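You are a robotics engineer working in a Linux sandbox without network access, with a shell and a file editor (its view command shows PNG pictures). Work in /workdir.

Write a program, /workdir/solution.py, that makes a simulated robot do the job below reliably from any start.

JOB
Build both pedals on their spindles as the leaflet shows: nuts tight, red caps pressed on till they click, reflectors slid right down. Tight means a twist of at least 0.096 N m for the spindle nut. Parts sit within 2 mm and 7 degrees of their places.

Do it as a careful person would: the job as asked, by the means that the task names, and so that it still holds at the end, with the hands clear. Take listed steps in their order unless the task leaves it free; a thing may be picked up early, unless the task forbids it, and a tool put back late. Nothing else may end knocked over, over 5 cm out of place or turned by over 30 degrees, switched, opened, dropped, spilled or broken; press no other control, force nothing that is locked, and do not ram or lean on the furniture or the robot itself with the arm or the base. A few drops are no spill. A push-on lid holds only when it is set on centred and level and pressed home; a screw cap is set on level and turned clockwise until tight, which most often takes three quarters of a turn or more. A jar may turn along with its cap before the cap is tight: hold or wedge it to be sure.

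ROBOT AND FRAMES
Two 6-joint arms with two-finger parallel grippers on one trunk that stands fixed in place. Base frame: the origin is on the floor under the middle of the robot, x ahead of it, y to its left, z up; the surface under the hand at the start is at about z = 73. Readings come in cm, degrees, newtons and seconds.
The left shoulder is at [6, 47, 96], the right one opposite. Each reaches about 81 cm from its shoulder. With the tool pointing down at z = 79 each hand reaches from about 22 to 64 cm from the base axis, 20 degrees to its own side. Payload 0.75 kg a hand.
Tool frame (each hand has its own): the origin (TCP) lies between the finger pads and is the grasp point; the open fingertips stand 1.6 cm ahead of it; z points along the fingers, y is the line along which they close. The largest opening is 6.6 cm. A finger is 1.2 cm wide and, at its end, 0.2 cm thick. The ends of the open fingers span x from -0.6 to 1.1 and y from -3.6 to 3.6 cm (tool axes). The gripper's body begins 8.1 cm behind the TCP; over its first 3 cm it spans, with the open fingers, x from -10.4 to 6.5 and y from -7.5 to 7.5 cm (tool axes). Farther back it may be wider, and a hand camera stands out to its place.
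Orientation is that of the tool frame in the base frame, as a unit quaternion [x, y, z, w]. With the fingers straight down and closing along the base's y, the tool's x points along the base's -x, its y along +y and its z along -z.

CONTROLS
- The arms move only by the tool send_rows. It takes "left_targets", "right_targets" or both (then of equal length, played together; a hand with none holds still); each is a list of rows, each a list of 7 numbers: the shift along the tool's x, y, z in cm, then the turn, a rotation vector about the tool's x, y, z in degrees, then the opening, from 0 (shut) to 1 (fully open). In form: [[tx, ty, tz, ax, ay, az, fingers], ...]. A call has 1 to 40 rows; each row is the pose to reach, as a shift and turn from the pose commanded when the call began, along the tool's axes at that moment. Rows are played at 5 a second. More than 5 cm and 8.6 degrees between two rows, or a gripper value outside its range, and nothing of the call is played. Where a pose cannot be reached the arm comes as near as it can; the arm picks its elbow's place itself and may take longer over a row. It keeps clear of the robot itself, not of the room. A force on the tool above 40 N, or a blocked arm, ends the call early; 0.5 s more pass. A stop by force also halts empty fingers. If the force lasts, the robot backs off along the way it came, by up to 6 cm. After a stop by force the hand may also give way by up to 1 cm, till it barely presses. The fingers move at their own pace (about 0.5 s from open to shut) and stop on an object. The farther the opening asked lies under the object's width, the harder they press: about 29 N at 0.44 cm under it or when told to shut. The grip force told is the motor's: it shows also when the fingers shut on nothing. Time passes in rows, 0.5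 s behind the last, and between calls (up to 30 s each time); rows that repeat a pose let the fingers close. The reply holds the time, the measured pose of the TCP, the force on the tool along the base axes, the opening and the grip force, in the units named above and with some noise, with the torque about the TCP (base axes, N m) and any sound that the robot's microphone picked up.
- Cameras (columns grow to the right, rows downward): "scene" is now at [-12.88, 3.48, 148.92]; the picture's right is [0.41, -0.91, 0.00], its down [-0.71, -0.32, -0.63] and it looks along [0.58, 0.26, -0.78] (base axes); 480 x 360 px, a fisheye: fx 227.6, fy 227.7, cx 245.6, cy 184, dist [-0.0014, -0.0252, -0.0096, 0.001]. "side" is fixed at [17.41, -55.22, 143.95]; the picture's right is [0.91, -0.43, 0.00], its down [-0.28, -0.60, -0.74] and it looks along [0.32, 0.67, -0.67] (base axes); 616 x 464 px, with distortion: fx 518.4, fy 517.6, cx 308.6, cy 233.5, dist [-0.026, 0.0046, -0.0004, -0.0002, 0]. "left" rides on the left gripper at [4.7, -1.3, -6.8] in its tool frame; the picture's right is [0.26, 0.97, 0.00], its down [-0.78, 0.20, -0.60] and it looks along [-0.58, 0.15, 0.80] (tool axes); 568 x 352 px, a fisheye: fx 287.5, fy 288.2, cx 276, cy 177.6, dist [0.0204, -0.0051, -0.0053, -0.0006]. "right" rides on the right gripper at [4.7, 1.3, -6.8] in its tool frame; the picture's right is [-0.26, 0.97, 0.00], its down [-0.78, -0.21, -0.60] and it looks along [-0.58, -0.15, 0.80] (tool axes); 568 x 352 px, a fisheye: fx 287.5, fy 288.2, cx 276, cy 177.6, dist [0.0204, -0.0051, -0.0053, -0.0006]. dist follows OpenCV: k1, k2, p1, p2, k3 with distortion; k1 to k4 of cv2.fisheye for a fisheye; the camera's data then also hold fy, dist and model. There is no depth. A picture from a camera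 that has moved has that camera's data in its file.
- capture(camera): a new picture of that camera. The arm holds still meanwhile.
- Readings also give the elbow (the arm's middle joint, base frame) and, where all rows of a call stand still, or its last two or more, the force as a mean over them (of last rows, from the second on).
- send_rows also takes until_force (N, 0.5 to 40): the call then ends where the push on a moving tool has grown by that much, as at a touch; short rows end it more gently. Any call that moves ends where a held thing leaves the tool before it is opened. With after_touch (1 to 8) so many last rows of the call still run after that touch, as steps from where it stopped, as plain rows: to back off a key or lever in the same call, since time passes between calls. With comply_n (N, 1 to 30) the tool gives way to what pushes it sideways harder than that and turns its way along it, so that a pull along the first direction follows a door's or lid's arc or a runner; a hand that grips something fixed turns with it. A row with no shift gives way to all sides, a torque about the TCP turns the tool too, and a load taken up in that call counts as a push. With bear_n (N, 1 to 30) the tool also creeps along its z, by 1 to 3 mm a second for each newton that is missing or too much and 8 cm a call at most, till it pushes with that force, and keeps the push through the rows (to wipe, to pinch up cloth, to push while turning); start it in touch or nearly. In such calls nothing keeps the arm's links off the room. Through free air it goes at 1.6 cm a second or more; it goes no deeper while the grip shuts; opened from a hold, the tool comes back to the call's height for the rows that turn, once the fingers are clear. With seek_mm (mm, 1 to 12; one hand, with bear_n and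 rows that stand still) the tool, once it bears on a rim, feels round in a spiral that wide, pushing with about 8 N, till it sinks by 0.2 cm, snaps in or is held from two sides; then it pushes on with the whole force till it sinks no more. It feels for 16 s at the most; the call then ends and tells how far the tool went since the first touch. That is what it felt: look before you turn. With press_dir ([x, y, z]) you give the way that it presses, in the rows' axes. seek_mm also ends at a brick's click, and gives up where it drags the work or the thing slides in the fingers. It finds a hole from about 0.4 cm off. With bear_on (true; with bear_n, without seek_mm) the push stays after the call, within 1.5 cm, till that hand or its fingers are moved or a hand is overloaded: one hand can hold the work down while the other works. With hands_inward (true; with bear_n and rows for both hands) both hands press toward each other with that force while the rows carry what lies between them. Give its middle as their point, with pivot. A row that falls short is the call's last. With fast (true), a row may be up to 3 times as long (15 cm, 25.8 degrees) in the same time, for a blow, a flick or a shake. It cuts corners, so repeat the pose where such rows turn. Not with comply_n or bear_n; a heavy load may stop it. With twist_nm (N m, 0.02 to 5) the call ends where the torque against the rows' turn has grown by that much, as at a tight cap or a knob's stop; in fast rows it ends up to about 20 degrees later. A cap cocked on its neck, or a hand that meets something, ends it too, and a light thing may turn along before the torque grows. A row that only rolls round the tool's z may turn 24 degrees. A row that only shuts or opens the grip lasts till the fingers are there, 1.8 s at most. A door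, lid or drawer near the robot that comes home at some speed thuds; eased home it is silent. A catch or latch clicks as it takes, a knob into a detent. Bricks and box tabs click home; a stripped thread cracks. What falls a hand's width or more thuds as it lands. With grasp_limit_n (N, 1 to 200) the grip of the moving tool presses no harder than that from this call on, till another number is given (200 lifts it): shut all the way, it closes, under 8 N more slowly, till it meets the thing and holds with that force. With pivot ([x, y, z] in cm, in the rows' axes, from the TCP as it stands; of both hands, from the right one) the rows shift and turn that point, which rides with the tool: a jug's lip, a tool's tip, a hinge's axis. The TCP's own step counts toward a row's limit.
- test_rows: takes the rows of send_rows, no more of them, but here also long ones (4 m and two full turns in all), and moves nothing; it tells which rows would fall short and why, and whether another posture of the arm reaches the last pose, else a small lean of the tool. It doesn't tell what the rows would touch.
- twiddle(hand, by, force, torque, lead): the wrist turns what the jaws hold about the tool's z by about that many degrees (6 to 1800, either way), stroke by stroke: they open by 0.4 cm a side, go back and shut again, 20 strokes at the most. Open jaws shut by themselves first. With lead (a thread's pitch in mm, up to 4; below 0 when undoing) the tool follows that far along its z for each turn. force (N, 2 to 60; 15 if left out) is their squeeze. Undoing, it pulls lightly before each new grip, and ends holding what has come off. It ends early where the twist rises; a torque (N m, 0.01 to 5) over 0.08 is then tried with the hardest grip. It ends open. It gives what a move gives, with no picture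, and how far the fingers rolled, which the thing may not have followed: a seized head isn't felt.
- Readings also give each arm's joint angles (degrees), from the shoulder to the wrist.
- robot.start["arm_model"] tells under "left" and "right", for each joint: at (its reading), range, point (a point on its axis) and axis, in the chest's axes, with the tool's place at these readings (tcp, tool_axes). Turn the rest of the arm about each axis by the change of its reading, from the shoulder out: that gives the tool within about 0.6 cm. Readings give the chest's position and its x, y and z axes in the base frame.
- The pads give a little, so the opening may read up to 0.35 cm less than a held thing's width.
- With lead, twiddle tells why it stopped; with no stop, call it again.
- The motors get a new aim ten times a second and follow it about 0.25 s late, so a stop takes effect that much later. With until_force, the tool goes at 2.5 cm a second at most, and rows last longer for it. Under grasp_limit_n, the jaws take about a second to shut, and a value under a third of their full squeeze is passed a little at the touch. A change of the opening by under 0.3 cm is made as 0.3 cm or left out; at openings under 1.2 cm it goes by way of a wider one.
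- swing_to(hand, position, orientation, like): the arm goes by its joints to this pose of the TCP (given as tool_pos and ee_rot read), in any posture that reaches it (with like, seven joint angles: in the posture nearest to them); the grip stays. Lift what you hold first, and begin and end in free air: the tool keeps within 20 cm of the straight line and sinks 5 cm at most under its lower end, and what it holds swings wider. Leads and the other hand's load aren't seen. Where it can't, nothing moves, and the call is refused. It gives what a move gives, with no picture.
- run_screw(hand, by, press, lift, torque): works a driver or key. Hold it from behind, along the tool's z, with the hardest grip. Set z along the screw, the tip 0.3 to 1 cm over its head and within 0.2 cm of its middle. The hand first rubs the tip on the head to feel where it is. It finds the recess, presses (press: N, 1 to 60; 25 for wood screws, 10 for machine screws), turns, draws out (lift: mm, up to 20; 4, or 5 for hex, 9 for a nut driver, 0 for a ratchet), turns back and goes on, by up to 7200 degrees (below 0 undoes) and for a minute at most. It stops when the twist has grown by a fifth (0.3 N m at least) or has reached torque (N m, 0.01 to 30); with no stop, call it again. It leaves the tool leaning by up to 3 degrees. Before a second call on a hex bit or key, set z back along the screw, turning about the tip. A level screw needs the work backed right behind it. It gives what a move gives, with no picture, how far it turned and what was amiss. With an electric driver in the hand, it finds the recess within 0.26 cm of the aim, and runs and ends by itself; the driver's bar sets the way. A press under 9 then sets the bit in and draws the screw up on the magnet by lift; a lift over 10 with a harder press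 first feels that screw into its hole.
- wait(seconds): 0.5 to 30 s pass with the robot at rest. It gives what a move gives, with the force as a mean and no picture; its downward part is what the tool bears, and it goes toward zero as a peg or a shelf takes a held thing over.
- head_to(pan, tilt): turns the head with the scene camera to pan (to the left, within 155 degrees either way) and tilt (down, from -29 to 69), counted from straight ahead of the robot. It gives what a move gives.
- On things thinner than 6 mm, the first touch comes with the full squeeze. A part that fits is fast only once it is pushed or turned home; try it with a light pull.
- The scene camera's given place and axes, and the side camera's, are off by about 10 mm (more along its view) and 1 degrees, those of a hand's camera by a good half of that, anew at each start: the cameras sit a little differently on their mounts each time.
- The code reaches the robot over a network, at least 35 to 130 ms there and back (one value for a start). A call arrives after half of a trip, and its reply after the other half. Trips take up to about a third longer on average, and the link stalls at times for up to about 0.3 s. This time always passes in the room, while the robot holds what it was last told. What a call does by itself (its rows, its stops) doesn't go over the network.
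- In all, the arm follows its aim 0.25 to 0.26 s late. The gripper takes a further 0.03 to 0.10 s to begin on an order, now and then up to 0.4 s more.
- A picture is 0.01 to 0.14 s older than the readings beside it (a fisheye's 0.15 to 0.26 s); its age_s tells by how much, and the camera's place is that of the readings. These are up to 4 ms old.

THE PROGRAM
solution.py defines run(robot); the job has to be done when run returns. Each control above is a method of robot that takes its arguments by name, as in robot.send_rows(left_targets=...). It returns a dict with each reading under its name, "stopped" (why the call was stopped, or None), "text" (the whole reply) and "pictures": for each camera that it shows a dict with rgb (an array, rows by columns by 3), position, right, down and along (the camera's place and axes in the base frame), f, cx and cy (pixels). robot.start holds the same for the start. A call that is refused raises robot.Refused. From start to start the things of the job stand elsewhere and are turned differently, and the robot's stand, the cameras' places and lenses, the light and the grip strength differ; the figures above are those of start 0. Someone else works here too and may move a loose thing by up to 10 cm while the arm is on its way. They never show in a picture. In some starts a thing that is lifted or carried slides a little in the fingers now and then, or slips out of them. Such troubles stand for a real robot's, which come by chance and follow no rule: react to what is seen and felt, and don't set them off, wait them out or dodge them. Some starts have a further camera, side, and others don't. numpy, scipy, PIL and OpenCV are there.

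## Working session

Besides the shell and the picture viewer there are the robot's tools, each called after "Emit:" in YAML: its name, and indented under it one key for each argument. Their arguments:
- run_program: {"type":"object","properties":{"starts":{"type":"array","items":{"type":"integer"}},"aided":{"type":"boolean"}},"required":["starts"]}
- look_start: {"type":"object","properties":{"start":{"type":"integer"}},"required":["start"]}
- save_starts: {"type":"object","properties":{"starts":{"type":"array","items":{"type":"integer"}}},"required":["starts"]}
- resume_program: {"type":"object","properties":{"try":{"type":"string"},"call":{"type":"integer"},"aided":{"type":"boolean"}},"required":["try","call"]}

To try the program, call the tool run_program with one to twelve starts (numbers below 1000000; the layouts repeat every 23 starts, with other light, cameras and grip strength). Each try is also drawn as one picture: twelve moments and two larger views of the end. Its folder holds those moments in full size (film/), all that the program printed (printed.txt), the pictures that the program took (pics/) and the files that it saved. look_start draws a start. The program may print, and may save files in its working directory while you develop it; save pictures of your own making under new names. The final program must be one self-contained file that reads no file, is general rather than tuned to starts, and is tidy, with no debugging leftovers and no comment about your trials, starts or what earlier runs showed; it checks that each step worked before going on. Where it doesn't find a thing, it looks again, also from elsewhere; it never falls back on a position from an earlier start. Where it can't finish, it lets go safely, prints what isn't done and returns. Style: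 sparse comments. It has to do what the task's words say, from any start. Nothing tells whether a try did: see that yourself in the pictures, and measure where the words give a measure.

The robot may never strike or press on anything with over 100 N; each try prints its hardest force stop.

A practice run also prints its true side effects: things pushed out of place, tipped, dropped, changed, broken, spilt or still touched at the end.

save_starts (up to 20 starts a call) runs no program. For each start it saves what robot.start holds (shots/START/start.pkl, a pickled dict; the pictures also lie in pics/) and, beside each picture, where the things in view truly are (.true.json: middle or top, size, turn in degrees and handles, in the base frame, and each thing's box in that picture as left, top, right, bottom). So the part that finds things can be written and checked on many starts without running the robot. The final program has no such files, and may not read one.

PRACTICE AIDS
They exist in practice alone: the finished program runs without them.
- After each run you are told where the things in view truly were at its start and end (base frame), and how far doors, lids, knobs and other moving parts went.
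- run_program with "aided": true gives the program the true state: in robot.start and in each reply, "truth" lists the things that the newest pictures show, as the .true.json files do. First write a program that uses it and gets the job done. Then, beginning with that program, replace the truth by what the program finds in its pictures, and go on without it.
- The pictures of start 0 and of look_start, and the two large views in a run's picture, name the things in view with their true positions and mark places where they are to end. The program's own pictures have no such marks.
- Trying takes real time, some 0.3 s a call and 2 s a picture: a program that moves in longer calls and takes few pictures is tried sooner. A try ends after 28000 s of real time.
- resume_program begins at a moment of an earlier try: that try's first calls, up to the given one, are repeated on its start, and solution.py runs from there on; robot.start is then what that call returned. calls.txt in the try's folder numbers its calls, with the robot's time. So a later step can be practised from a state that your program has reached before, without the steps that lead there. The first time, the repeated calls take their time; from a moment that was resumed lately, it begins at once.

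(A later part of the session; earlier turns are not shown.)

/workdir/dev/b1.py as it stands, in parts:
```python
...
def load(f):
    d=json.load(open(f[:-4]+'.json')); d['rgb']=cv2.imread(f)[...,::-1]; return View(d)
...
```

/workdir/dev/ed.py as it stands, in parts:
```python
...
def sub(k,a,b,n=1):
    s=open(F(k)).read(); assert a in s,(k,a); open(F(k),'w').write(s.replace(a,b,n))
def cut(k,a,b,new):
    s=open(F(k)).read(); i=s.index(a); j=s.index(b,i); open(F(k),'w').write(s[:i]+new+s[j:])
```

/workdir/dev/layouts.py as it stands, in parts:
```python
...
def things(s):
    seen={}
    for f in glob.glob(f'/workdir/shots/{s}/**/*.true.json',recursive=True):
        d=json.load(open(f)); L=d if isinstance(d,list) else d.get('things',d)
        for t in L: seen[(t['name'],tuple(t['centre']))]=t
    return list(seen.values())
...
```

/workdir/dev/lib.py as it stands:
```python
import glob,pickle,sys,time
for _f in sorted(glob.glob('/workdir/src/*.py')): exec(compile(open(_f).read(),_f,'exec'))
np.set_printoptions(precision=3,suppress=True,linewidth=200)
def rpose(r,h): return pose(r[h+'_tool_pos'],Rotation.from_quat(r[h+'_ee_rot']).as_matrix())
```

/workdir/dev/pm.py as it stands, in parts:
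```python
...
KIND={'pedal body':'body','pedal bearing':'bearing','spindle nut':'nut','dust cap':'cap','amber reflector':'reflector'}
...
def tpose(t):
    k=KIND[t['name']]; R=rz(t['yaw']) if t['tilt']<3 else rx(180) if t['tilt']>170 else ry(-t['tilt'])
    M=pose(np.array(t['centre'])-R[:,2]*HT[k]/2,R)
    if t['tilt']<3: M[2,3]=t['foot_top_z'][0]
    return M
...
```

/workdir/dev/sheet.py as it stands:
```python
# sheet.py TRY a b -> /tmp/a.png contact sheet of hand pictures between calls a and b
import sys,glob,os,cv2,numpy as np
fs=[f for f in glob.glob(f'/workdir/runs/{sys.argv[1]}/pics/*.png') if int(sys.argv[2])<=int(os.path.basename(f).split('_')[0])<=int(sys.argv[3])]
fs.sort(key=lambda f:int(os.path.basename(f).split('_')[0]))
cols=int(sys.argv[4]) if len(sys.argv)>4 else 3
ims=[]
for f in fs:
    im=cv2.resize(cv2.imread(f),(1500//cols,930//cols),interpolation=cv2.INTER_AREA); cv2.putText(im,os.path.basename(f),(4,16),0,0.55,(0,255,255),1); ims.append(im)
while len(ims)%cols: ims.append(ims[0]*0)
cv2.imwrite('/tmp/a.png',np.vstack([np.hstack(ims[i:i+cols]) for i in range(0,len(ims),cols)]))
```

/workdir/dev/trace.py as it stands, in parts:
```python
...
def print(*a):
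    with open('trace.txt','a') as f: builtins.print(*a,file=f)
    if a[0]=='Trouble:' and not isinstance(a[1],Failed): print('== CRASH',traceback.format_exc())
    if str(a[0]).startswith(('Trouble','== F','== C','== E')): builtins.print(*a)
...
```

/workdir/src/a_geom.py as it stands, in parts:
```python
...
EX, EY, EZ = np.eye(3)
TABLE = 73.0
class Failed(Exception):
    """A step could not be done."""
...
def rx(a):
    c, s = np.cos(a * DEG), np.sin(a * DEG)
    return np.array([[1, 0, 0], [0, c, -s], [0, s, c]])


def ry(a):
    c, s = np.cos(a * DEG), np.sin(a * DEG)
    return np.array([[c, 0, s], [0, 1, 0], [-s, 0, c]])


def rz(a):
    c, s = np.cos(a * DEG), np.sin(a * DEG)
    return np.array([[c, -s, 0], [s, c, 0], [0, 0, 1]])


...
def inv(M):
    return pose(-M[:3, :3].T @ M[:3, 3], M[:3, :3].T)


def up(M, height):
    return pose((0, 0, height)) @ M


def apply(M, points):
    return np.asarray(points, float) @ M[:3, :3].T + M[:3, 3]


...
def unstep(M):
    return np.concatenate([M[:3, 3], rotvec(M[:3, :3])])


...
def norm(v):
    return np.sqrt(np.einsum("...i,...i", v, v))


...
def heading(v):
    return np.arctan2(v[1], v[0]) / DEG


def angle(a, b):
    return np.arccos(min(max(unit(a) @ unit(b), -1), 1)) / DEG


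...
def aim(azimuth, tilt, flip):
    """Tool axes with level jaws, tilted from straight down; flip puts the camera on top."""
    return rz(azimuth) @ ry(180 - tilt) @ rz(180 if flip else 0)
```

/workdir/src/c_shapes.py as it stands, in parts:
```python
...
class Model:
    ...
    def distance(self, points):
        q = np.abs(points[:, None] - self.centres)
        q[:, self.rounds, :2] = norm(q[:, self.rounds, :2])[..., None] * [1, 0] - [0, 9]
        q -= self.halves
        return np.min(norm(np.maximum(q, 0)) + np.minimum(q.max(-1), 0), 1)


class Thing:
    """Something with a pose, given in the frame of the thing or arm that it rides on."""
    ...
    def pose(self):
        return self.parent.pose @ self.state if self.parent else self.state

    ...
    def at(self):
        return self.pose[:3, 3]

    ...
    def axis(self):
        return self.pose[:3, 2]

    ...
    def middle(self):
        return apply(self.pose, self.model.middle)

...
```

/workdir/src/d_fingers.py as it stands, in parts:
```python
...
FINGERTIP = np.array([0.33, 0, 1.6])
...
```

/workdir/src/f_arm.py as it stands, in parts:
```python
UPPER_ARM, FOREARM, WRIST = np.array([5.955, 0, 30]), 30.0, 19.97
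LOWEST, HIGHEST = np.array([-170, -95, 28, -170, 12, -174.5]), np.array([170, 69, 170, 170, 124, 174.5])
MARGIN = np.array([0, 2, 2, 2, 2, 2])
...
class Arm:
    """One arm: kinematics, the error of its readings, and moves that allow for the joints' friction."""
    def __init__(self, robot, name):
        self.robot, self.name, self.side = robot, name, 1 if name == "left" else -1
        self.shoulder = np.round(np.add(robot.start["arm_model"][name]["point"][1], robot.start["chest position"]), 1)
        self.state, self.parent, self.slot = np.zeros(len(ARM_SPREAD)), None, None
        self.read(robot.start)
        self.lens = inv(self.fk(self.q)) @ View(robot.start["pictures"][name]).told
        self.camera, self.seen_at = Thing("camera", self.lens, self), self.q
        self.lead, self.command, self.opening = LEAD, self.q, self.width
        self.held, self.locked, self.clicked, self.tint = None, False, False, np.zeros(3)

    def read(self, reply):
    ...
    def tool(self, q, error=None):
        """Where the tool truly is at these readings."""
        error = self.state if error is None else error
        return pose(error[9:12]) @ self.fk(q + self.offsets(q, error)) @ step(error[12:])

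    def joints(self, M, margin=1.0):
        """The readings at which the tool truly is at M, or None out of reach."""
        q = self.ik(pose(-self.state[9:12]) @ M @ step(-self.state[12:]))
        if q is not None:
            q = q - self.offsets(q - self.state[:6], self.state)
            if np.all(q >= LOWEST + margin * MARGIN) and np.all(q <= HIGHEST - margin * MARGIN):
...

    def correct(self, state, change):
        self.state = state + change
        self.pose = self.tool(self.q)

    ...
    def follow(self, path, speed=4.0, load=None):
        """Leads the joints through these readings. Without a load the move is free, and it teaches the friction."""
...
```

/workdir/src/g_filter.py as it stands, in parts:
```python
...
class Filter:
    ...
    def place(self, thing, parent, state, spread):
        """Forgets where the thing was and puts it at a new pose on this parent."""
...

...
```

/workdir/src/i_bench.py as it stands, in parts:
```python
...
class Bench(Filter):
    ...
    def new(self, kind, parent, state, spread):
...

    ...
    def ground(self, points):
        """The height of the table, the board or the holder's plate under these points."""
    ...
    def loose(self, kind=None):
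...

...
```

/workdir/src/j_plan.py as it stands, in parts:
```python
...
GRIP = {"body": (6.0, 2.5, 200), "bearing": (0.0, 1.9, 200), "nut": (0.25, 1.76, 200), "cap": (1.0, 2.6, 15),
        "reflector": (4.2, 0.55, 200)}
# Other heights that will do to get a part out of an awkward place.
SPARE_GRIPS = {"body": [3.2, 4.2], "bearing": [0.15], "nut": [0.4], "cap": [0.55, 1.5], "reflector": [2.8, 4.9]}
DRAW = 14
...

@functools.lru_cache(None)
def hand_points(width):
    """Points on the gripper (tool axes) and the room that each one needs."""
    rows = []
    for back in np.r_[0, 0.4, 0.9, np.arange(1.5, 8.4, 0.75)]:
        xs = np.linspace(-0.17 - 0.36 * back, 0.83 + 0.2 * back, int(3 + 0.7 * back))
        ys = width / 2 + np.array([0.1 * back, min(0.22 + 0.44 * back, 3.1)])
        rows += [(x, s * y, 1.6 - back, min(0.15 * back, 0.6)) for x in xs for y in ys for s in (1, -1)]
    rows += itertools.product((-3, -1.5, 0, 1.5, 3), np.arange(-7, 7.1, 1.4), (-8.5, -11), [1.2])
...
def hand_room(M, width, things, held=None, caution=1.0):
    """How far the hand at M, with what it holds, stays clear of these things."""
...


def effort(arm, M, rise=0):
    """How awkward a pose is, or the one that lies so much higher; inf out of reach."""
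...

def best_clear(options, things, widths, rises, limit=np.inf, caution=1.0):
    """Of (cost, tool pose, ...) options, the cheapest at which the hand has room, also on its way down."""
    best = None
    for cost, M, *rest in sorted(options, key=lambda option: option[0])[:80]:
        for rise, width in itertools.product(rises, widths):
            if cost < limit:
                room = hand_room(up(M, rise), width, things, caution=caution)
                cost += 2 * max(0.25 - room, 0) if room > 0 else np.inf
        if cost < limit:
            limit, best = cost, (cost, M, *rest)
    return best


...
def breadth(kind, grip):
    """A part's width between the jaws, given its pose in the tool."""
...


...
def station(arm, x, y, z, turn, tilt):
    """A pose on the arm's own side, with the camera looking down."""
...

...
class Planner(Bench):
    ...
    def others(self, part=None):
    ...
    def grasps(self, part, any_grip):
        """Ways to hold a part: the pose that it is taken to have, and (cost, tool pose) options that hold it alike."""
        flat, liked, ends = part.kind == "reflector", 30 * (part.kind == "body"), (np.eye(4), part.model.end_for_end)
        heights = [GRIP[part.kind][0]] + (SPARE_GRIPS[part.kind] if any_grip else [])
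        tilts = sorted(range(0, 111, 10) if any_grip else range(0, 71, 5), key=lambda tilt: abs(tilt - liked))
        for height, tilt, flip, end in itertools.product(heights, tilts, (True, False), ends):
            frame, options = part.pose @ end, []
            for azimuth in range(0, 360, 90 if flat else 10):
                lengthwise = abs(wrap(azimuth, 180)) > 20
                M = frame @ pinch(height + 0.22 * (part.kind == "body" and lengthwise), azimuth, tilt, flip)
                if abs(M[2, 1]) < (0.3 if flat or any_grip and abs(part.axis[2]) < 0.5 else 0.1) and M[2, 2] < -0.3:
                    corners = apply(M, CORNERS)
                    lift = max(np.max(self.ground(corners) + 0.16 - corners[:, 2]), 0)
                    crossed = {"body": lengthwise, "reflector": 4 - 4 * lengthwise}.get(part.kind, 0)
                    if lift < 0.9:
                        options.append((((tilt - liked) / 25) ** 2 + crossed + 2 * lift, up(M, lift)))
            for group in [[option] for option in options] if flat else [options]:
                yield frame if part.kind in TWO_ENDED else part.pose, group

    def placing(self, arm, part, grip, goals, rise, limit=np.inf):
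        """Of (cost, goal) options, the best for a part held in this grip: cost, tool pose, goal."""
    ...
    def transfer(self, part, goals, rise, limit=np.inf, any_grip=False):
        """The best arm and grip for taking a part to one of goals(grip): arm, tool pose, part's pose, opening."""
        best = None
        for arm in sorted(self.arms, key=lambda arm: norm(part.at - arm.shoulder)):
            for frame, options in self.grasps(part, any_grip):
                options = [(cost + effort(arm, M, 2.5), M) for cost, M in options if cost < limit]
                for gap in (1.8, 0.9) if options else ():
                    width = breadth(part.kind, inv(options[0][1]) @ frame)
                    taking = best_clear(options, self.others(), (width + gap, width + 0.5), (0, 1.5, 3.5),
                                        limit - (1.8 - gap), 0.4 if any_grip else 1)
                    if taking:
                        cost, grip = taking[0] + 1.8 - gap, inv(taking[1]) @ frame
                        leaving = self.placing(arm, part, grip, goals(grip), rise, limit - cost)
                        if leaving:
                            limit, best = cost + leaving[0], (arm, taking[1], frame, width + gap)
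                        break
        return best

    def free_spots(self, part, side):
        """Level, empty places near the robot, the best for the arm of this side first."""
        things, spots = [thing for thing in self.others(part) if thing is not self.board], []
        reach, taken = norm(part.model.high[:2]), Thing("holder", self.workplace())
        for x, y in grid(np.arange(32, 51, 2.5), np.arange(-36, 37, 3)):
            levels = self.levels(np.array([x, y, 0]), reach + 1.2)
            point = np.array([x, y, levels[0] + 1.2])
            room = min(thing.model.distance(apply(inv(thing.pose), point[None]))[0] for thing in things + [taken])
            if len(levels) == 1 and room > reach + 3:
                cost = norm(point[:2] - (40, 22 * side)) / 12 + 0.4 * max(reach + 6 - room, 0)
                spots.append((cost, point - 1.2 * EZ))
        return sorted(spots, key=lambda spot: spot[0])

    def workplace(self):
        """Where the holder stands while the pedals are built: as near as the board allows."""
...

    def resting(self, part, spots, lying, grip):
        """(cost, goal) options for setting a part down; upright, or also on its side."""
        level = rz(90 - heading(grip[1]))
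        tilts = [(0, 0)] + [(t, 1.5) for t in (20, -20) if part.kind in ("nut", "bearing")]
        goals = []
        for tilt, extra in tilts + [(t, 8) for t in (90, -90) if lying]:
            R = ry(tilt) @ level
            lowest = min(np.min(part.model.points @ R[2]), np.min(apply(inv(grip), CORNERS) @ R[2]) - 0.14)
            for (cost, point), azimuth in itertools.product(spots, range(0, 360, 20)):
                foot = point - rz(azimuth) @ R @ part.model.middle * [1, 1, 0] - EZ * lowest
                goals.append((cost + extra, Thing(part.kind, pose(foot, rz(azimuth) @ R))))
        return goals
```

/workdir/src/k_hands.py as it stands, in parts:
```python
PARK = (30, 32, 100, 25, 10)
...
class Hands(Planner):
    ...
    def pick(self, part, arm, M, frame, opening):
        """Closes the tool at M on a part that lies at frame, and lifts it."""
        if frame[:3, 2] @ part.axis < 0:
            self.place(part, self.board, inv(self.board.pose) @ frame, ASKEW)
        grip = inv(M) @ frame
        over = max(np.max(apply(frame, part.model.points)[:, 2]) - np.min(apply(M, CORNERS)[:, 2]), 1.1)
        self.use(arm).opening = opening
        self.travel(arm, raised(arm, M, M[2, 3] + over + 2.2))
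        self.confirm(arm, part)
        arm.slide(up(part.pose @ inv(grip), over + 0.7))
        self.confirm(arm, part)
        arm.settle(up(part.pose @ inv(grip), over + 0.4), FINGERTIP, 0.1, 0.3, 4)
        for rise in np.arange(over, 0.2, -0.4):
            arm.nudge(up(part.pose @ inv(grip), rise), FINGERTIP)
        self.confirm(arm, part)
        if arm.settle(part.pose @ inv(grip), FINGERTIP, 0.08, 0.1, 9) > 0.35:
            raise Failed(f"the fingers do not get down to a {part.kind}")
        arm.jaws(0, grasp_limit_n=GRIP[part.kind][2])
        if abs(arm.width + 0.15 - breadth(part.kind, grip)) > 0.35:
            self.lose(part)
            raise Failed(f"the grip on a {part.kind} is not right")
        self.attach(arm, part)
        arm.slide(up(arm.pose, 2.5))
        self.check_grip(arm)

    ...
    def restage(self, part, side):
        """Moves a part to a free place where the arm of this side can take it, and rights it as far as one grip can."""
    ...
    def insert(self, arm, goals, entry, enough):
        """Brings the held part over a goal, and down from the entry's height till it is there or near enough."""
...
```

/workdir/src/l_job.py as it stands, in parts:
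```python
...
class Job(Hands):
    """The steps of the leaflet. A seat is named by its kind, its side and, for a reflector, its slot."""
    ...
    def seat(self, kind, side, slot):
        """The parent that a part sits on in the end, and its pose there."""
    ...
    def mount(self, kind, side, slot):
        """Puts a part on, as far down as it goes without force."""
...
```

View /tmp/a.png

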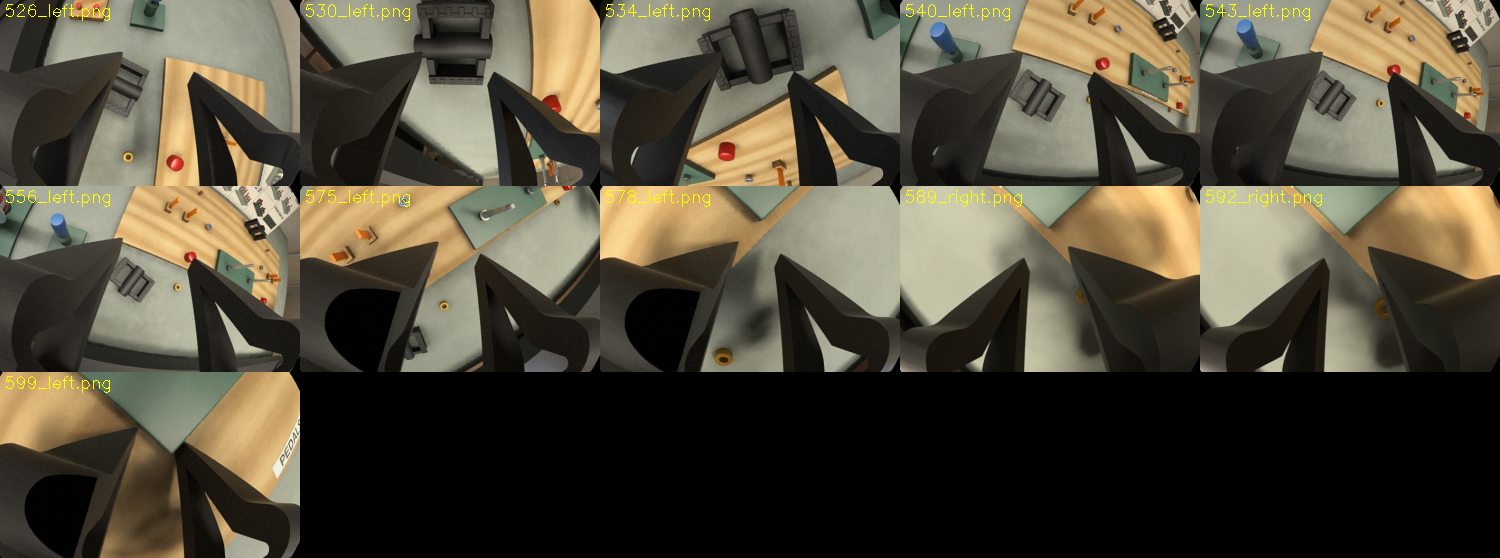

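```bash
cd /workdir/dev; python sheet.py 061_start306 599 690 5; cat ed.py; sed -n 1,140p ../src/i_bench.py
```

```text
import glob
def F(k): return glob.glob(f'/workdir/src/{k}_*.py')[0] if len(k)==1 else '/workdir/'+k
def sub(k,a,b,n=1):
    s=open(F(k)).read(); assert a in s,(k,a); open(F(k),'w').write(s.replace(a,b,n))
def cut(k,a,b,new):
    s=open(F(k)).read(); i=s.index(a); j=s.index(b,i); open(F(k),'w').write(s[:i]+new+s[j:])
AT_REST = (0.3, 0.3, 0.02, 0.1, 0.1, 6)
ASKEW = (0.3, 0.3, 0.2, 6, 6, 6)


class Bench(Filter):
    """What stands where, kept up to date from the pictures."""

    def __init__(self, robot):
        super().__init__()
        self.robot, self.arms = robot, [Arm(robot, name) for name in ("left", "right")]
        for arm in self.arms:
            self.add(arm, ARM_SPREAD)
            self.add(arm.camera, np.zeros(6))
        self.things, self.lost = [], []
        self.board = self.holder = self.surroundings = None

    def new(self, kind, parent, state, spread):
        thing = self.add(Thing(kind, state, parent), spread)
        self.things.append(thing)
        return thing

    def scene(self, arm=None):
        """All that may hide something from this arm's camera, or be in its way."""
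        return self.things + [self.surroundings] + [Thing("hand", a.pose) for a in self.arms if a is not arm]

    def ground(self, points):
        """The height of the table, the board or the holder's plate under these points."""
        z = np.full(len(points), TABLE)
        for thing, shape in ((self.board, BOARD), (self.holder, PLATE)):
            if thing in self.things:
                over = np.all(np.abs(apply(inv(thing.pose), points) - shape.centre)[:, :2] < shape.half[:2], 1)
                z[over] = thing.at[2] + shape.centre[2] + shape.half[2]
        return z

    def levels(self, place, radius):
        """The heights that the ground has around a place, the lowest first."""
        return np.unique(self.ground(place + radius * np.array([rz(a)[0] for a in range(0, 360, 30)])))

    def put(self, thing, M, spread):
        """Takes a loose thing to lie at M."""
        if thing.kind in TWO_ENDED and M[2, 2] < 0:
            M = M @ thing.model.end_for_end
        points = apply(M, thing.model.points)
        M = up(M, max(self.ground(points).min() - points[:, 2].min(), 0) * (thing is not self.holder))
        self.place(thing, self.board, inv(self.board.pose) @ M, spread)
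        if thing in self.lost:
            self.lost.remove(thing)
            self.things.append(thing)

    def lose(self, thing):
        if thing in self.things:
            self.things.remove(thing)
            self.lost.append(thing)

    def snap(self, arm):
        if np.abs(arm.command - arm.q - arm.lead.mean(0)).max() > 0.2:
            arm.rest()
        view = View(self.robot.capture(camera=arm.name)["pictures"][arm.name], arm.camera)
        arm.q = arm.ik(view.told @ inv(arm.lens), arm.q)
        return view

    def calibrate(self, arm):
        """Finds the camera's true place on the tool."""
        shots = []
        for width in (OPENING, 3.2):
            arm.jaws(width)
            shots.append((self.snap(arm), arm.width))
        arm.camera.state, cover, support = fit_mount(shots, arm.lens)
        self.cover[arm.camera.slot, arm.camera.slot] = cover + np.diag([1e-3] * 3 + [0] * 3)
        return support > 0.7

    def look(self, arm):
        """Takes a picture and fits all that it shows; view.support tells how well each thing agrees."""
        view = self.snap(arm)
        self.fade(arm)
        if arm.held:
            self.loosen(arm.held, (0.06, 0, 0.06, 0, 0.3, 0), arm.pose @ pose(FINGERTIP))
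        view.hidden = finger_mask(view, arm.camera.state, arm.width)
        scene = self.scene(arm)
        firm = [t for t in self.things if t.parent is not arm and self.own_doubt(t) < 0.12 or t is self.board]
        view.support = self.lock_on(view, firm, scene) if not arm.locked else self.try_fit(view, firm, scene, 0)
        arm.locked = bool(view.support)
        if not arm.locked:
            return view
        for thing in self.things:
            if thing not in firm:
                view.support.update(self.try_fit(view, [thing], scene, 0))
            if view.support.get(thing, 1) < (0.85 if thing is arm.held else GOOD) and thing.kind != "board":
                self.refit(view, thing, scene)
        uv = grid(np.arange(5, view.size[0], 16), np.arange(5, view.size[1], 16))
        uv = uv[view.shows(uv) & (seen_through(view, uv, scene)[1] == STUFF["wood"])]
        if len(uv) > 30:
            arm.tint = np.median(view.tone[uv[:, 1], uv[:, 0]], 0) - TONES[STUFF["wood"]]
        view.tint, view.on_board = arm.tint, inv(self.board.pose) @ view.pose
        if not any(thing.kind == "body" for thing in self.lost):
            for thing in self.loose():
                if view.support.get(thing, 1) < GOOD and self.vanished(view, thing):
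                    self.lose(thing)
                    self.recover([view])
        return view

    def loose(self, kind=None):
        return [t for t in self.things if t.parent in (self.board, None) and t.kind in SEAT and kind in (None, t.kind)]

    def vanished(self, view, thing):
        """Whether the thing's place looks just like what lies around it."""
        others = [other for other in self.scene(view.camera.parent) if other is not thing]
        window = Window(view, thing.kind, thing.middle, others)
        shown = cast([thing], view.pose[:3, 3], window.rays)[0] < np.minimum(window.depth + 0.3, 200)
        if shown.sum() < 30 or norm((window.middle - view.c) / view.f) > 0.85:
            return False
        tones, plain = view.tone[window.uv[:, 1], window.uv[:, 0]], 0
        for stuff in np.intersect1d(window.stuff[shown], window.stuff[~shown]):
            around = np.median(tones[~shown & (window.stuff == stuff)], 0)
            plain += np.sum(norm(tones[shown & (window.stuff == stuff)] - around) < 0.15)
        return plain > shown.sum() * (0.88 if thing.kind in ("nut", "bearing") else 0.5)

    def agrees(self, view, thing):
        """Whether the view's edges or colours bear out where the thing is taken to be, as far as it shows that."""
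        if thing.kind == "bearing":
            return view.support.get(thing, 1) > 0.6
        others = [other for other in self.scene(view.camera.parent) if other is not thing]
        both, either = Window(view, thing.kind, thing.middle, others).compare(thing)[:2]
        return view.support.get(thing, 0) > 0.35 or both > 0.45 * either - 10

    def own_doubt(self, thing):
        return np.sqrt(np.trace(self.cover[thing.slot, thing.slot][:3, :3]))

    def refit(self, view, thing, scene):
        """Tries the ways in which a thing may have moved unnoticed, and keeps one that agrees clearly better."""
        if thing.parent in self.arms:
            spread, frame = np.array([0.25, 0.02, 0.25, 0.5, 6, 0.5]), thing.parent.pose
        elif thing.parent in (None, self.board):
            spread, frame = np.array([0.5, 0.5, 0.01, 0.1, 0.1, 4]), None
        else:
            spread, frame = np.array([0.05, 0.05, 0.4, 1, 1, 8]), None
        state, before, ways = thing.state, view.support[thing], [(1, 0)]
        if before < GOOD and thing.kind == "body" and thing not in self.loose():
            ways += [(1, turn) for turn in sorted(range(-84, 85, 12), key=abs)[1:]]
        if before < GOOD and thing.parent in self.arms:
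```

View /tmp/a.png

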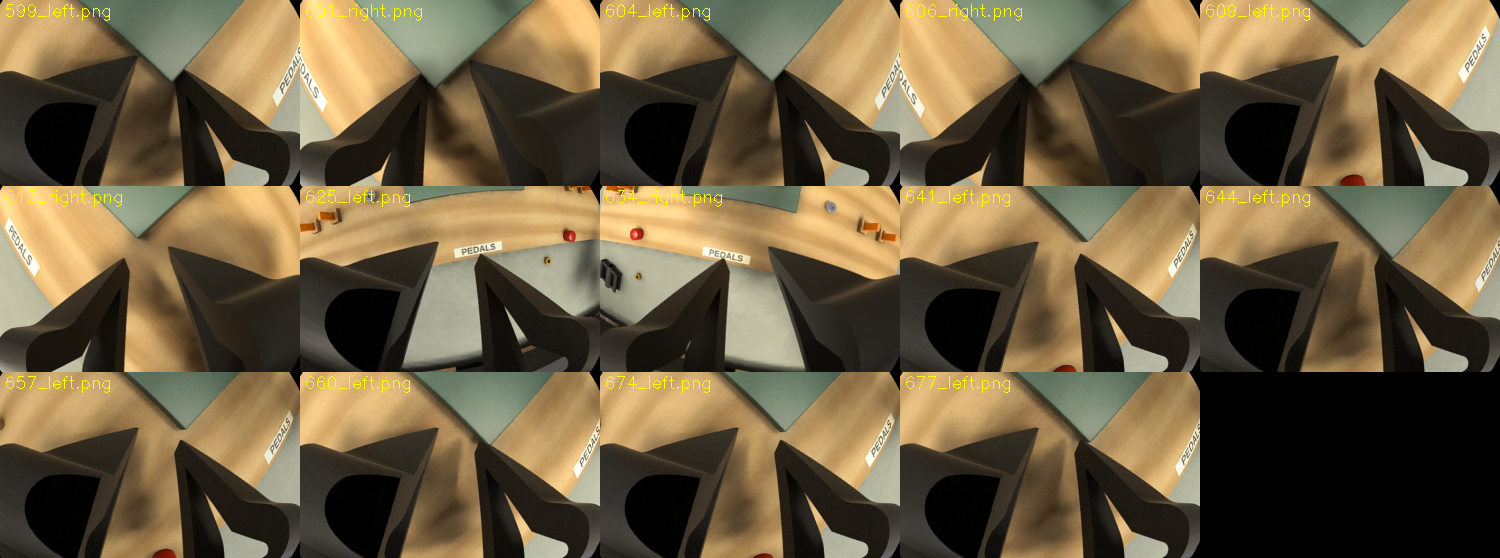

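```bash
cd /workdir/dev; nproc; cat > fall.py <<'E'
# fall.py LIMIT KIND N : kinematic dry run of mounting a part that has fallen at random
import os; os.environ['OMP_NUM_THREADS']=os.environ['OPENBLAS_NUM_THREADS']='1'
from pm import *
import lib
from layouts import things as truth_of
from multiprocessing import Pool
class R:
    class Refused(Exception): pass
JOB=[0]; LOG=[]; TOP=[0]
def fplay(commands,**o):
    for arm,C in commands.items():
        C=np.array(C); TOP[0]=max(TOP[0],C[:,2].max())
        arm.command=C[-1]; arm.q=C[-1].copy(); arm.pose=arm.tool(arm.q)
        if arm.opening>0: arm.width=arm.opening
        elif arm.width>0: arm.width=JOB[0].expect
lib.play=fplay; lib.LEAD=np.zeros((2,6)); lib.LEAD_LIMITS=(lib.LEAD,lib.LEAD); Arm.sync=lambda s:None
class F(Job):
    expect=1.84
    def look(s,arm): pass
    def agrees(s,*a): return True
    def examine(s,p): pass
    def pick(s,part,arm,M,frame,op):
        s.expect=breadth(part.kind,inv(M)@frame)-.1
        LOG.append('%s%d/e%d'%(arm.name[0].upper(),angle(M[:3,2],-EZ)+.5,arm.joints(M,0)[2])); Job.pick(s,part,arm,M,frame,op)
    def set_down(s,arm,g): p=arm.held; Job.set_down(s,arm,g); LOG[-1]+='>(%.0f,%.0f,t%.0f)'%(*p.middle[:2],angle(p.axis,EZ))
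def layout(s):
    T=truth_of(s); y0=np.mean([t['centre'][1] for t in T if t['name']=='pedal bearing']); r=R(); r.start=pickle.load(open(f'/workdir/shots/{s}/start.pkl','rb'))
    b=JOB[0]=F(r); b.board=b.new('board',None,pose((57.6,y0,74.2)),np.ones(6)); b.surroundings=Thing('surroundings',np.eye(4),b.board)
    b.holder=b.new('holder',b.board,inv(b.board.pose)@b.workplace(),np.ones(6))
    for t in T:
        if t['name'] in KIND:
            M=pose((-.9,0,0))@tpose(t)
            if abs(M[1,3])<14 and 37<M[0,3]<51: M=pose((35,21*np.sign(M[1,3]),73))
            b.new(KIND[t['name']],b.board,inv(b.board.pose)@M,np.ones(6))
    for a in b.arms: a.command=a.q; a.follow([a.joints(station(a,*PARK))])
    return b
def case(i):
    rng=np.random.default_rng(i); kind=sys.argv[2]; LOG[:]=[]; b=layout(i%23); side=1 if i%2 else -1
    part=max(b.loose(kind),key=lambda p:side*p.at[1])
    for _ in range(500):
        if i==-1: c,Rm=np.array([32.5,32.8,0]),rz(float(sys.argv[4]))@rx(90)
        else:
            c=part.middle*[1,1,0]+np.r_[rng.normal(0,4,2),0] if rng.random()<.5 else np.r_[rng.uniform(33,60),side*rng.uniform(12,34),0]
            Rm=rz(rng.uniform(0,360))@(ry(90) if kind=='reflector' else rx(90))
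        M=pose(c-Rm@part.model.middle,Rm); P=apply(M,part.model.points); g=b.ground(P)
        if np.ptp(g)>0 or g[0]>75: continue
        M=up(M,g[0]-P[:,2].min()+.01); P=apply(M,part.model.points)
        if min(t.model.distance(apply(inv(t.pose),P+[0,0,.3])).min() for t in b.others(part))>.2: break
    b.place(part,b.board,inv(b.board.pose)@M,np.ones(6)); TOP[0]=0; t0=time.time()
    for p in b.loose(kind):
        if p is not part and side*p.at[1]>side*part.at[1]: b.things.remove(p)
    try: b.mount(kind,side,0); ok='ok'
    except Failed as e: ok='FAILED '+str(e)
    return i,ok,TOP[0],'%d (%.0f,%.0f) y%.0f %s top%.0f %s %.0fs'%(i,*part.middle[:2] if 0 else c[:2],heading(Rm[:,2]),' '.join(LOG),TOP[0],ok,time.time()-t0)
if __name__=='__main__':
    if sys.argv[1]!='-': HIGHEST[2]=float(sys.argv[1])
    n=int(sys.argv[3])
    with Pool(os.cpu_count()) as p: out=p.map(case,range(n) if n else [-1],1)
    for o in out:
        if o[1]!='ok' or o[2]>141 or not n: print(o[3])
    print('ok',sum(o[1]=='ok' for o in out),'of',len(out),'folded',sum(o[2]>143 for o in out))
E
time timeout 250 python fall.py 170 body 0 160; timeout 200 python fall.py 142 body 0 160; python - <<'E'
import pickle,glob,numpy as np
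print(max(pickle.load(open(f,'rb'))[h+'_joint angles'][3] for f in glob.glob('/workdir/shots/*/start.pkl') for h in('left','right')))
E
```

```text
2
103.9  File "/workdir/dev/fall.py", line 54
    return i,ok,TOP[0],'%d (%.0f,%.0f) y%.0f %s top%.0f %s %.0fs'%(i,*part.middle[:2] if 0 else c[:2],heading(Rm[:,2]),' '.join(LOG),TOP[0],ok,time.time()-t0)
                                                                                      ^^
SyntaxError: invalid syntax

real	0m0.054s
user	0m0.040s
sys	0m0.007s
  File "/workdir/dev/fall.py", line 54
    return i,ok,TOP[0],'%d (%.0f,%.0f) y%.0f %s top%.0f %s %.0fs'%(i,*part.middle[:2] if 0 else c[:2],heading(Rm[:,2]),' '.join(LOG),TOP[0],ok,time.time()-t0)
                                                                                      ^^
SyntaxError: invalid syntax
```

```bash
cd /workdir/dev; sed -i 's/\*part.middle\[:2\] if 0 else c\[:2\]/*c[:2]/; s/default_rng(i)/default_rng(i+1)/' fall.py; for y in 160 -20; do timeout 100 python fall.py 170 body 0 $y; timeout 100 python fall.py 142 body 0 $y; done; time timeout 300 python fall.py 142 body 40
```

```text
-1 (32,33) y70 L35/e127 top129 ok 1s
ok 1 of 1 folded 0
-1 (32,33) y70 L35/e127 top129 ok 1s
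ok 1 of 1 folded 0
-1 (32,33) y-110 L35/e118 top121 ok 2s
ok 1 of 1 folded 0
-1 (32,33) y-110 L35/e118 top121 ok 2s
ok 1 of 1 folded 0
1 (64,17) y-36 L30/e64>(32,30,t90) L30/e101>(32,30,t90) L30/e101>(32,30,t90) L30/e101>(32,30,t90) top116 FAILED there is no good grip on a body 8s
2 (66,-24) y-32 R30/e44>(32,-30,t90) R30/e101>(32,-30,t90) R30/e101>(32,-30,t90) R30/e101>(32,-30,t90) top120 FAILED there is no good grip on a body 8s
4 (67,-12) y-6  top0 FAILED a body lies where no hand can take it 2s
7 (61,20) y52 L14/e52>(32,33,t90) L31/e110>(32,33,t90) L30/e106>(32,33,t90) L30/e106>(32,33,t90) top126 FAILED there is no good grip on a body 8s
9 (64,18) y32  top0 FAILED a body lies where no hand can take it 1s
10 (65,-26) y-43 R14/e44>(32,-30,t90) R31/e108>(32,-30,t90) R30/e101>(32,-30,t90) R30/e101>(32,-30,t90) top122 FAILED there is no good grip on a body 9s
11 (58,17) y-49 L20/e71>(32,27,t90) L30/e97>(32,27,t90) L30/e97>(32,27,t90) L30/e97>(32,27,t90) top117 FAILED there is no good grip on a body 9s
17 (62,6) y-87  top0 FAILED a body lies where no hand can take it 1s
19 (66,20) y-95  top0 FAILED a body lies where no hand can take it 1s
20 (64,-11) y9 R30/e46>(32,-21,t90) R30/e85>(32,-21,t90) R30/e85>(32,-21,t90) R30/e85>(32,-21,t90) top120 FAILED there is no good grip on a body 9s
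23 (66,12) y92  top0 FAILED a body lies where no hand can take it 1s
28 (63,-17) y5 R30/e65>(32,-33,t90) R30/e106>(32,-33,t90) R30/e106>(32,-33,t90) R30/e106>(32,-33,t90) top120 FAILED there is no good grip on a body 9s
32 (61,-10) y2 R30/e50>(32,-27,t90) R30/e97>(32,-27,t90) R30/e97>(32,-27,t90) R30/e97>(32,-27,t90) top120 FAILED there is no good grip on a body 8s
33 (66,17) y-142  top0 FAILED a body lies where no hand can take it 1s
35 (61,20) y55 L14/e48>(32,30,t90) L31/e108>(32,30,t90) L30/e101>(32,30,t90) L30/e101>(32,30,t90) top122 FAILED there is no good grip on a body 8s
39 (53,14) y-51 L20/e82>(32,33,t90) L30/e105>(32,33,t90) L30/e106>(32,33,t90) L30/e106>(32,33,t90) top118 FAILED there is no good grip on a body 8s
ok 24 of 40 folded 0
real	1m24.493s
user	2m37.964s
sys	0m0.511s
```

```bash
cd /workdir/dev; cp -r ../src ../old/src_060; for k in cap reflector nut; do timeout 170 python fall.py 170 $k 20 | tail -8; done
```

```text
14 (55,-20) y-74 R31/e52>(34,-27,t90) R41/e149>(34,-27,t0) R10/e111 top151 ok 6s
ok 20 of 20 folded 1
1 (33,19) y-57 L45/e143 top146 ok 1s
9 (39,30) y-36 L45/e147>(37,21,t0) L10/e96 top149 ok 2s
16 (37,-24) y43 R40/e141>(37,-21,t0) R10/e96 top143 ok 2s
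ok 20 of 20 folded 3
multiprocessing.pool.RemoteTraceback: 
"""
Traceback (most recent call last):
  File "/workdir/dev/fall.py", line 52, in case
    try: b.mount(kind,side,0); ok='ok'
         ~~~~~~~^^^^^^^^^^^^^
  File "/workdir/src/l_job.py", line 181, in mount
    parent, state = self.seat(kind, side, slot)
                    ~~~~~~~~~^^^^^^^^^^^^^^^^^^
  File "/workdir/src/l_job.py", line 174, in seat
    body = self.mounted["body", side, 0]
           ~~~~~~~~~~~~^^^^^^^^^^^^^^^^^
KeyError: ('body', 1, 0)
"""

The above exception was the direct cause of the following exception:

Traceback (most recent call last):
  File "/workdir/dev/fall.py", line 58, in <module>
    with Pool(os.cpu_count()) as p: out=p.map(case,range(n) if n else [-1],1)
                                        ~~~~~^^^^^^^^^^^^^^^^^^^^^^^^^^^^^^^^
KeyError: ('body', 1, 0)
```

```bash
cd /workdir/dev; python - <<'E'
from ed import *
sub('f','np.array([170, 69, 170, 170, 124, 174.5])','np.array([170, 69, 142, 170, 124, 174.5])')
sub('j','"body": [3.2, 4.2]','"body": [2.2, 3.2, 4.2]')
sub('j','''def best_clear(''','''@functools.lru_cache(None)
def righting(arm, x, y, azimuth):
    """How awkward the grip is that stands up a part which lies here with its top toward this azimuth."""
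    top = np.array([x, y, TABLE + 3]) + 2 * rz(azimuth)[:, 0]
    return min(effort(arm, pose(top, aim(azimuth + 180, 35, flip)), 2.5) for flip in (True, False))


def best_clear(''')
sub('j','''        for height, tilt, flip, end in itertools.product(heights''','''        lean = 0.3 if flat else (0.66 if part.kind == "body" else 0.3) if any_grip and abs(part.axis[2]) < 0.5 else 0.1
        for height, tilt, flip, end in itertools.product(heights''')
sub('j','''if abs(M[2, 1]) < (0.3 if flat or any_grip and abs(part.axis[2]) < 0.5 else 0.1) and M[2, 2] < -0.3:''','''if abs(M[2, 1]) < lean and M[2, 2] < -0.3:''')
sub('j','''        level = rz(90 - heading(grip[1]))
''','''        level = rz(90 - heading(grip[1]))
        flat = rz(90 * np.sign(grip[1, 0])) if part.kind == "body" and abs(grip[1, 0]) > 0.7 else level
''')
sub('j','''            R = ry(tilt) @ level
''','''            R = ry(tilt) @ (flat if abs(tilt) == 90 else level)
''')
sub('j','''                goals.append((cost + extra, Thing(''','''                if abs(tilt) == 90:
                    cost += min(10, *(righting(arm, *point[:2], azimuth + 90 - tilt) for arm in self.arms))
                goals.append((cost + extra, Thing(''')
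E
timeout 400 python fall.py - body 40
```

```text
1 (64,17) y-36 L30/e64>(32,30,t90) L30/e124>(32,30,t90) L30/e124>(32,30,t90) L30/e124>(32,30,t90) top125 FAILED there is no good grip on a body 16s
2 (66,-24) y-32 R30/e41>(32,-30,t90) R30/e124>(32,-30,t90) R30/e124>(32,-30,t90) R30/e124>(32,-30,t90) top125 FAILED there is no good grip on a body 15s
4 (67,-12) y-6  top0 FAILED a body lies where no hand can take it 2s
9 (64,18) y32  top0 FAILED a body lies where no hand can take it 2s
17 (62,6) y-87  top0 FAILED a body lies where no hand can take it 2s
19 (66,20) y-95  top0 FAILED a body lies where no hand can take it 2s
ok 34 of 40 folded 0
```

```bash
cd /workdir/dev; sed -i "s/^    try: b.mount(kind,side,0); ok='ok'/    if kind=='reflector':\n        bd=max(b.loose('body'),key=lambda p:side*p.at[1]); b.place(bd,b.holder,pose((0,side*SPINDLE_Y,2.6),rz(90)),np.ones(6)); b.mounted['body',side,0]=bd\n    if len(sys.argv)>5: return b,part\n    try: b.mount(kind,side,(i\/\/2%2*2-1)*(kind=='reflector')); ok='ok'/" fall.py
cat > /tmp/dbg.py <<'E'
import sys; sys.path.insert(0,'/workdir/dev'); sys.argv=['','-','body','0','0','x']
from fall import *
for i in (4,9,17,19):
    b,part=case(i); print(i,part.middle,heading(part.axis))
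    for arm in b.arms:
        opts=[(c+effort(arm,M,2.5),M) for f,o in b.grasps(part,True) for c,M in o]; ok=[o for o in opts if o[0]<np.inf]
        rooms=[(min(hand_room(up(M,r),w,b.others(),caution=.4) for r in (0,1.5) for w in (3.4,3)),c,M) for c,M in ok]
        print(' ',arm.name,len(opts),len(ok),'dist %.0f'%norm((part.middle-arm.shoulder)[:2]))
        for r,c,M in sorted(rooms,key=lambda x:-x[0])[:3]:
            g=inv(part.pose)@M
            print('     room %.2f cost %.1f tilt %.0f lean %.2f ptilt %.0f z %.1f'%(r,c,angle(M[:3,2],-EZ),M[2,1],angle(g[:3,2],-EZ),apply(g,FINGERTIP)[2]),[(t.kind,round(hand_room(M,3.4,[t],caution=.4),2)) for t in b.others() if hand_room(M,3.4,[t],caution=.4)<.1])
b,part=case(1); b.restage(part,1); print(LOG,part.middle,heading(part.axis))
arm=b.arms[0]
for f,o in b.grasps(part,False):
    for c,M in o:
        g=inv(part.pose)@M; e=effort(arm,M,2.5)
        if e<np.inf:
            grip=inv(M)@f; seat=b.holder.pose@pose((0,6.2,2.6)); goals=[(0,Thing('body',seat@pose(R=rz(t)))) for t in range(0,360,10)]
            p=b.placing(arm,part,grip,goals,9.2)
            print('ptilt %.0f flip %d cost %.1f eff %.1f room %.2f %.2f'%(angle(g[:3,2],-EZ),M[2,0]>0,c,e,hand_room(M,4.3,b.others()),hand_room(M,3.4,b.others())),p and p[0])
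E
python /tmp/dbg.py
```

```text
4 [ 66.739 -11.809  75.45 ] -5.5763273988633815
  left 1376 0 dist 85
  right 1376 121 dist 70
     room -0.28 cost 2.5 tilt 41 lean -0.17 ptilt 130 z 2.2 [('body', np.float64(-0.28))]
     room -0.31 cost 12.8 tilt 36 lean 0.50 ptilt 110 z 3.0 [('board', np.float64(0.02)), ('body', np.float64(-0.26))]
     room -0.32 cost 3.9 tilt 31 lean -0.17 ptilt 120 z 2.1 [('body', np.float64(-0.32))]
9 [64.097 18.08  75.45 ] 31.757512489767343
  left 1376 271 dist 65
     room -0.03 cost 4.7 tilt 22 lean 0.17 ptilt 110 z 3.1 [('body', np.float64(-0.03))]
     room -0.03 cost 5.0 tilt 22 lean 0.17 ptilt 110 z 4.1 [('body', np.float64(-0.03))]
     room -0.04 cost 12.4 tilt 22 lean 0.17 ptilt 110 z 3.0 [('body', np.float64(-0.04))]
  right 1376 0 dist 87
17 [62.366  5.726 75.45 ] -87.33562584315851
  left 1376 107 dist 70
     room -0.31 cost 12.9 tilt 36 lean 0.50 ptilt 110 z 3.0 [('board', np.float64(0.02)), ('body', np.float64(-0.26))]
     room -0.31 cost 13.1 tilt 36 lean 0.50 ptilt 110 z 4.0 [('board', np.float64(0.02)), ('body', np.float64(-0.26))]
     room -0.31 cost 2.5 tilt 44 lean -0.34 ptilt 130 z 2.2 [('board', np.float64(-0.01)), ('body', np.float64(-0.31))]
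  right 1376 0 dist 77
19 [65.742 19.544 75.45 ] -94.93618897197109
  left 1376 221 dist 66
     room -0.24 cost 6.0 tilt 41 lean 0.64 ptilt 80 z 6.7 [('board', np.float64(-0.24)), ('body', np.float64(-0.16))]
     room -0.26 cost 7.2 tilt 30 lean -0.50 ptilt 90 z 3.9 [('board', np.float64(0.0)), ('body', np.float64(-0.26))]
     room -0.26 cost 7.2 tilt 30 lean 0.50 ptilt 90 z 2.1 [('board', np.float64(0.0)), ('body', np.float64(-0.26))]
  right 1376 0 dist 89
['L30/e64>(32,30,t90)'] [32.   30.   74.24] 59.99999999999997
ptilt 30 flip 0 cost 1.0 eff 4.3 room -8.13 -8.13 0.08026764044110575
ptilt 150 flip 0 cost 1.0 eff 4.3 room -0.70 -0.70 None
ptilt 30 flip 1 cost 1.0 eff 0.2 room -8.41 -8.41 0.7922367160867435
ptilt 150 flip 1 cost 1.0 eff 0.2 room -3.54 -3.54 None
ptilt 25 flip 0 cost 1.0 eff 5.2 room -8.75 -8.75 0.026288764431279456
ptilt 155 flip 0 cost 1.0 eff 5.2 room -1.65 -1.65 None
ptilt 25 flip 1 cost 1.0 eff 0.2 room -9.35 -9.35 0.43849654998873816
ptilt 155 flip 1 cost 1.0 eff 0.2 room -4.86 -4.86 None
ptilt 35 flip 0 cost 1.0 eff 3.6 room -7.51 -7.51 0.13857759640983736
ptilt 145 flip 0 cost 1.0 eff 3.5 room -0.32 -0.32 None
ptilt 35 flip 1 cost 1.0 eff 0.2 room -7.83 -7.83 1.225286995471681
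ptilt 145 flip 1 cost 1.0 eff 0.2 room -2.19 -2.19 None
ptilt 20 flip 0 cost 1.2 eff 6.2 room -10.19 -10.19 0.007719358531253054
ptilt 160 flip 0 cost 1.2 eff 6.1 room -2.51 -2.51 None
ptilt 20 flip 1 cost 1.2 eff 0.2 room -10.81 -10.81 0.20556109023631677
ptilt 160 flip 1 cost 1.2 eff 0.2 room -6.07 -6.07 None
ptilt 40 flip 0 cost 1.2 eff 2.9 room -6.68 -6.68 0.17791874204813374
ptilt 140 flip 0 cost 1.2 eff 2.8 room -0.36 -0.36 None
ptilt 40 flip 1 cost 1.2 eff 0.2 room -7.07 -7.07 1.7162196357366608
ptilt 140 flip 1 cost 1.2 eff 0.2 room -0.83 -0.83 None
ptilt 45 flip 0 cost 1.4 eff 2.2 room -6.21 -6.21 0.2192005037585325
ptilt 135 flip 0 cost 1.4 eff 2.2 room -0.39 -0.39 None
ptilt 45 flip 1 cost 1.4 eff 0.2 room -6.62 -6.62 2.2964056473569476
ptilt 135 flip 1 cost 1.4 eff 0.1 room -0.34 -0.34 None
ptilt 50 flip 0 cost 1.6 eff 1.7 room -5.55 -5.55 0.2601352318354067
ptilt 130 flip 0 cost 1.6 eff 1.7 room -0.42 -0.42 None
ptilt 50 flip 1 cost 1.6 eff 0.2 room -6.82 -6.82 2.936140152372723
ptilt 130 flip 1 cost 1.6 eff 0.1 room -0.37 -0.37 None
ptilt 55 flip 0 cost 2.0 eff 1.2 room -4.66 -4.66 0.309936269486663
ptilt 125 flip 0 cost 2.0 eff 1.2 room -0.43 -0.43 None
ptilt 55 flip 1 cost 2.0 eff 0.1 room -7.15 -7.15 3.6717580910436216
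ptilt 125 flip 1 cost 2.0 eff 0.1 room -0.41 -0.41 None
ptilt 60 flip 0 cost 2.4 eff 0.8 room -3.83 -3.83 0.3605876715213222
ptilt 120 flip 0 cost 2.4 eff 0.8 room -0.42 -0.42 None
ptilt 60 flip 1 cost 2.4 eff 0.1 room -6.80 -6.80 4.486396191559876
ptilt 120 flip 1 cost 2.4 eff 0.1 room -0.44 -0.44 None
ptilt 65 flip 0 cost 3.0 eff 0.5 room -3.08 -3.08 0.41144287729387036
ptilt 115 flip 0 cost 3.0 eff 0.5 room -0.42 -0.42 None
ptilt 65 flip 1 cost 3.0 eff 0.1 room -6.73 -6.73 5.379137825862579
ptilt 115 flip 1 cost 3.0 eff 0.1 room -0.44 -0.44 None
ptilt 70 flip 0 cost 3.6 eff 0.3 room -2.40 -2.40 0.4622280031109746
ptilt 110 flip 0 cost 3.6 eff 0.3 room -0.38 -0.38 None
ptilt 70 flip 1 cost 3.6 eff 0.1 room -6.05 -6.05 6.349375999436037
ptilt 110 flip 1 cost 3.6 eff 0.1 room -0.44 -0.44 None
```

```bash
cd /workdir/dev; python - <<'E'
from ed import *
cut('j','@functools.lru_cache(None)\ndef righting','def best_clear(','')
sub('j','''        lean = 0.3 if flat else (0.66 if part.kind == "body" else 0.3) if any_grip and abs(part.axis[2]) < 0.5 else 0.1
''','''        lying = any_grip and abs(part.axis[2]) < 0.5
        lean = 0.52 if lying and part.kind == "body" else 0.3 if lying or flat else 0.1
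''')
sub('j','''        things, spots = [thing for thing in self.others(part) if thing is not self.board], []
''','''        self.righting.cache_clear()
        things, spots = [thing for thing in self.others(part) if thing is not self.board], []
''')
sub('j','''    def resting(self''','''    @functools.lru_cache(None)
    def righting(self, part, point, azimuth):
        """How awkward the grip is that stands up a part which lies at this point with its top toward this azimuth."""
        top = point + rz(azimuth) @ (GRIP[part.kind][0] - part.model.middle[2], 0, 2.5)
        poses = [pose(top, aim(azimuth + 180, 35, flip)) for flip in (True, False)]
        options = [(effort(arm, M, 2.5), M) for arm in self.arms for M in poses]
        return (best_clear(options, self.others(part), [breadth(part.kind, np.eye(4)) + 1.8], [0], 10) or [10])[0]

    def resting(self''')
sub('j','''cost += min(10, *(righting(arm, *point[:2], azimuth + 90 - tilt) for arm in self.arms))''','''cost += self.righting(part, tuple(point), (azimuth + 90 - tilt) % 360)''')
sub('j','''                options = [(cost + effort(arm, M, 2.5), M) for cost, M in options if cost < limit]
''','''                options = [(cost + effort(arm, M, 2.5) + arm.mistrust(M), M) for cost, M in options if cost < limit]
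''')
sub('f','''        self.held, self.locked, self.clicked, self.tint = None, False, False, np.zeros(3)
''','''        self.held, self.locked, self.clicked, self.tint, self.unreached = None, False, False, np.zeros(3), []
''')
sub('f','''    def correct(self, state, change):''','''    def mistrust(self, M):
        """What a pose costs for being like one that the arm has failed to get to."""
        gaps = [unstep(inv(M) @ failed) for failed in self.unreached]
        return sum(5 for gap in gaps if norm(gap[:3]) < 2 and norm(gap[3:]) < 18)

    def correct(self, state, change):''')
sub('k','''            raise Failed(f"the fingers do not get down to a {part.kind}")''','''            arm.unreached.append(part.pose @ inv(grip))
            raise Failed(f"the fingers do not get down to a {part.kind}")''')
E
timeout 500 python fall.py - body 70
```

```text
4 (67,-12) y-6  top0 FAILED a body lies where no hand can take it 2s
9 (64,18) y32  top0 FAILED a body lies where no hand can take it 2s
17 (62,6) y-87  top0 FAILED a body lies where no hand can take it 2s
19 (66,20) y-95  top0 FAILED a body lies where no hand can take it 2s
41 (55,22) y-8  top0 FAILED a body lies where no hand can take it 3s
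47 (66,10) y36  top0 FAILED a body lies where no hand can take it 1s
50 (61,-12) y119  top0 FAILED a body lies where no hand can take it 2s
54 (66,-3) y-100  top0 FAILED a body lies where no hand can take it 1s
59 (66,21) y-93  top0 FAILED a body lies where no hand can take it 2s
64 (66,8) y-86  top0 FAILED a body lies where no hand can take it 1s
66 (66,-9) y31  top0 FAILED a body lies where no hand can take it 2s
ok 59 of 70 folded 0
```

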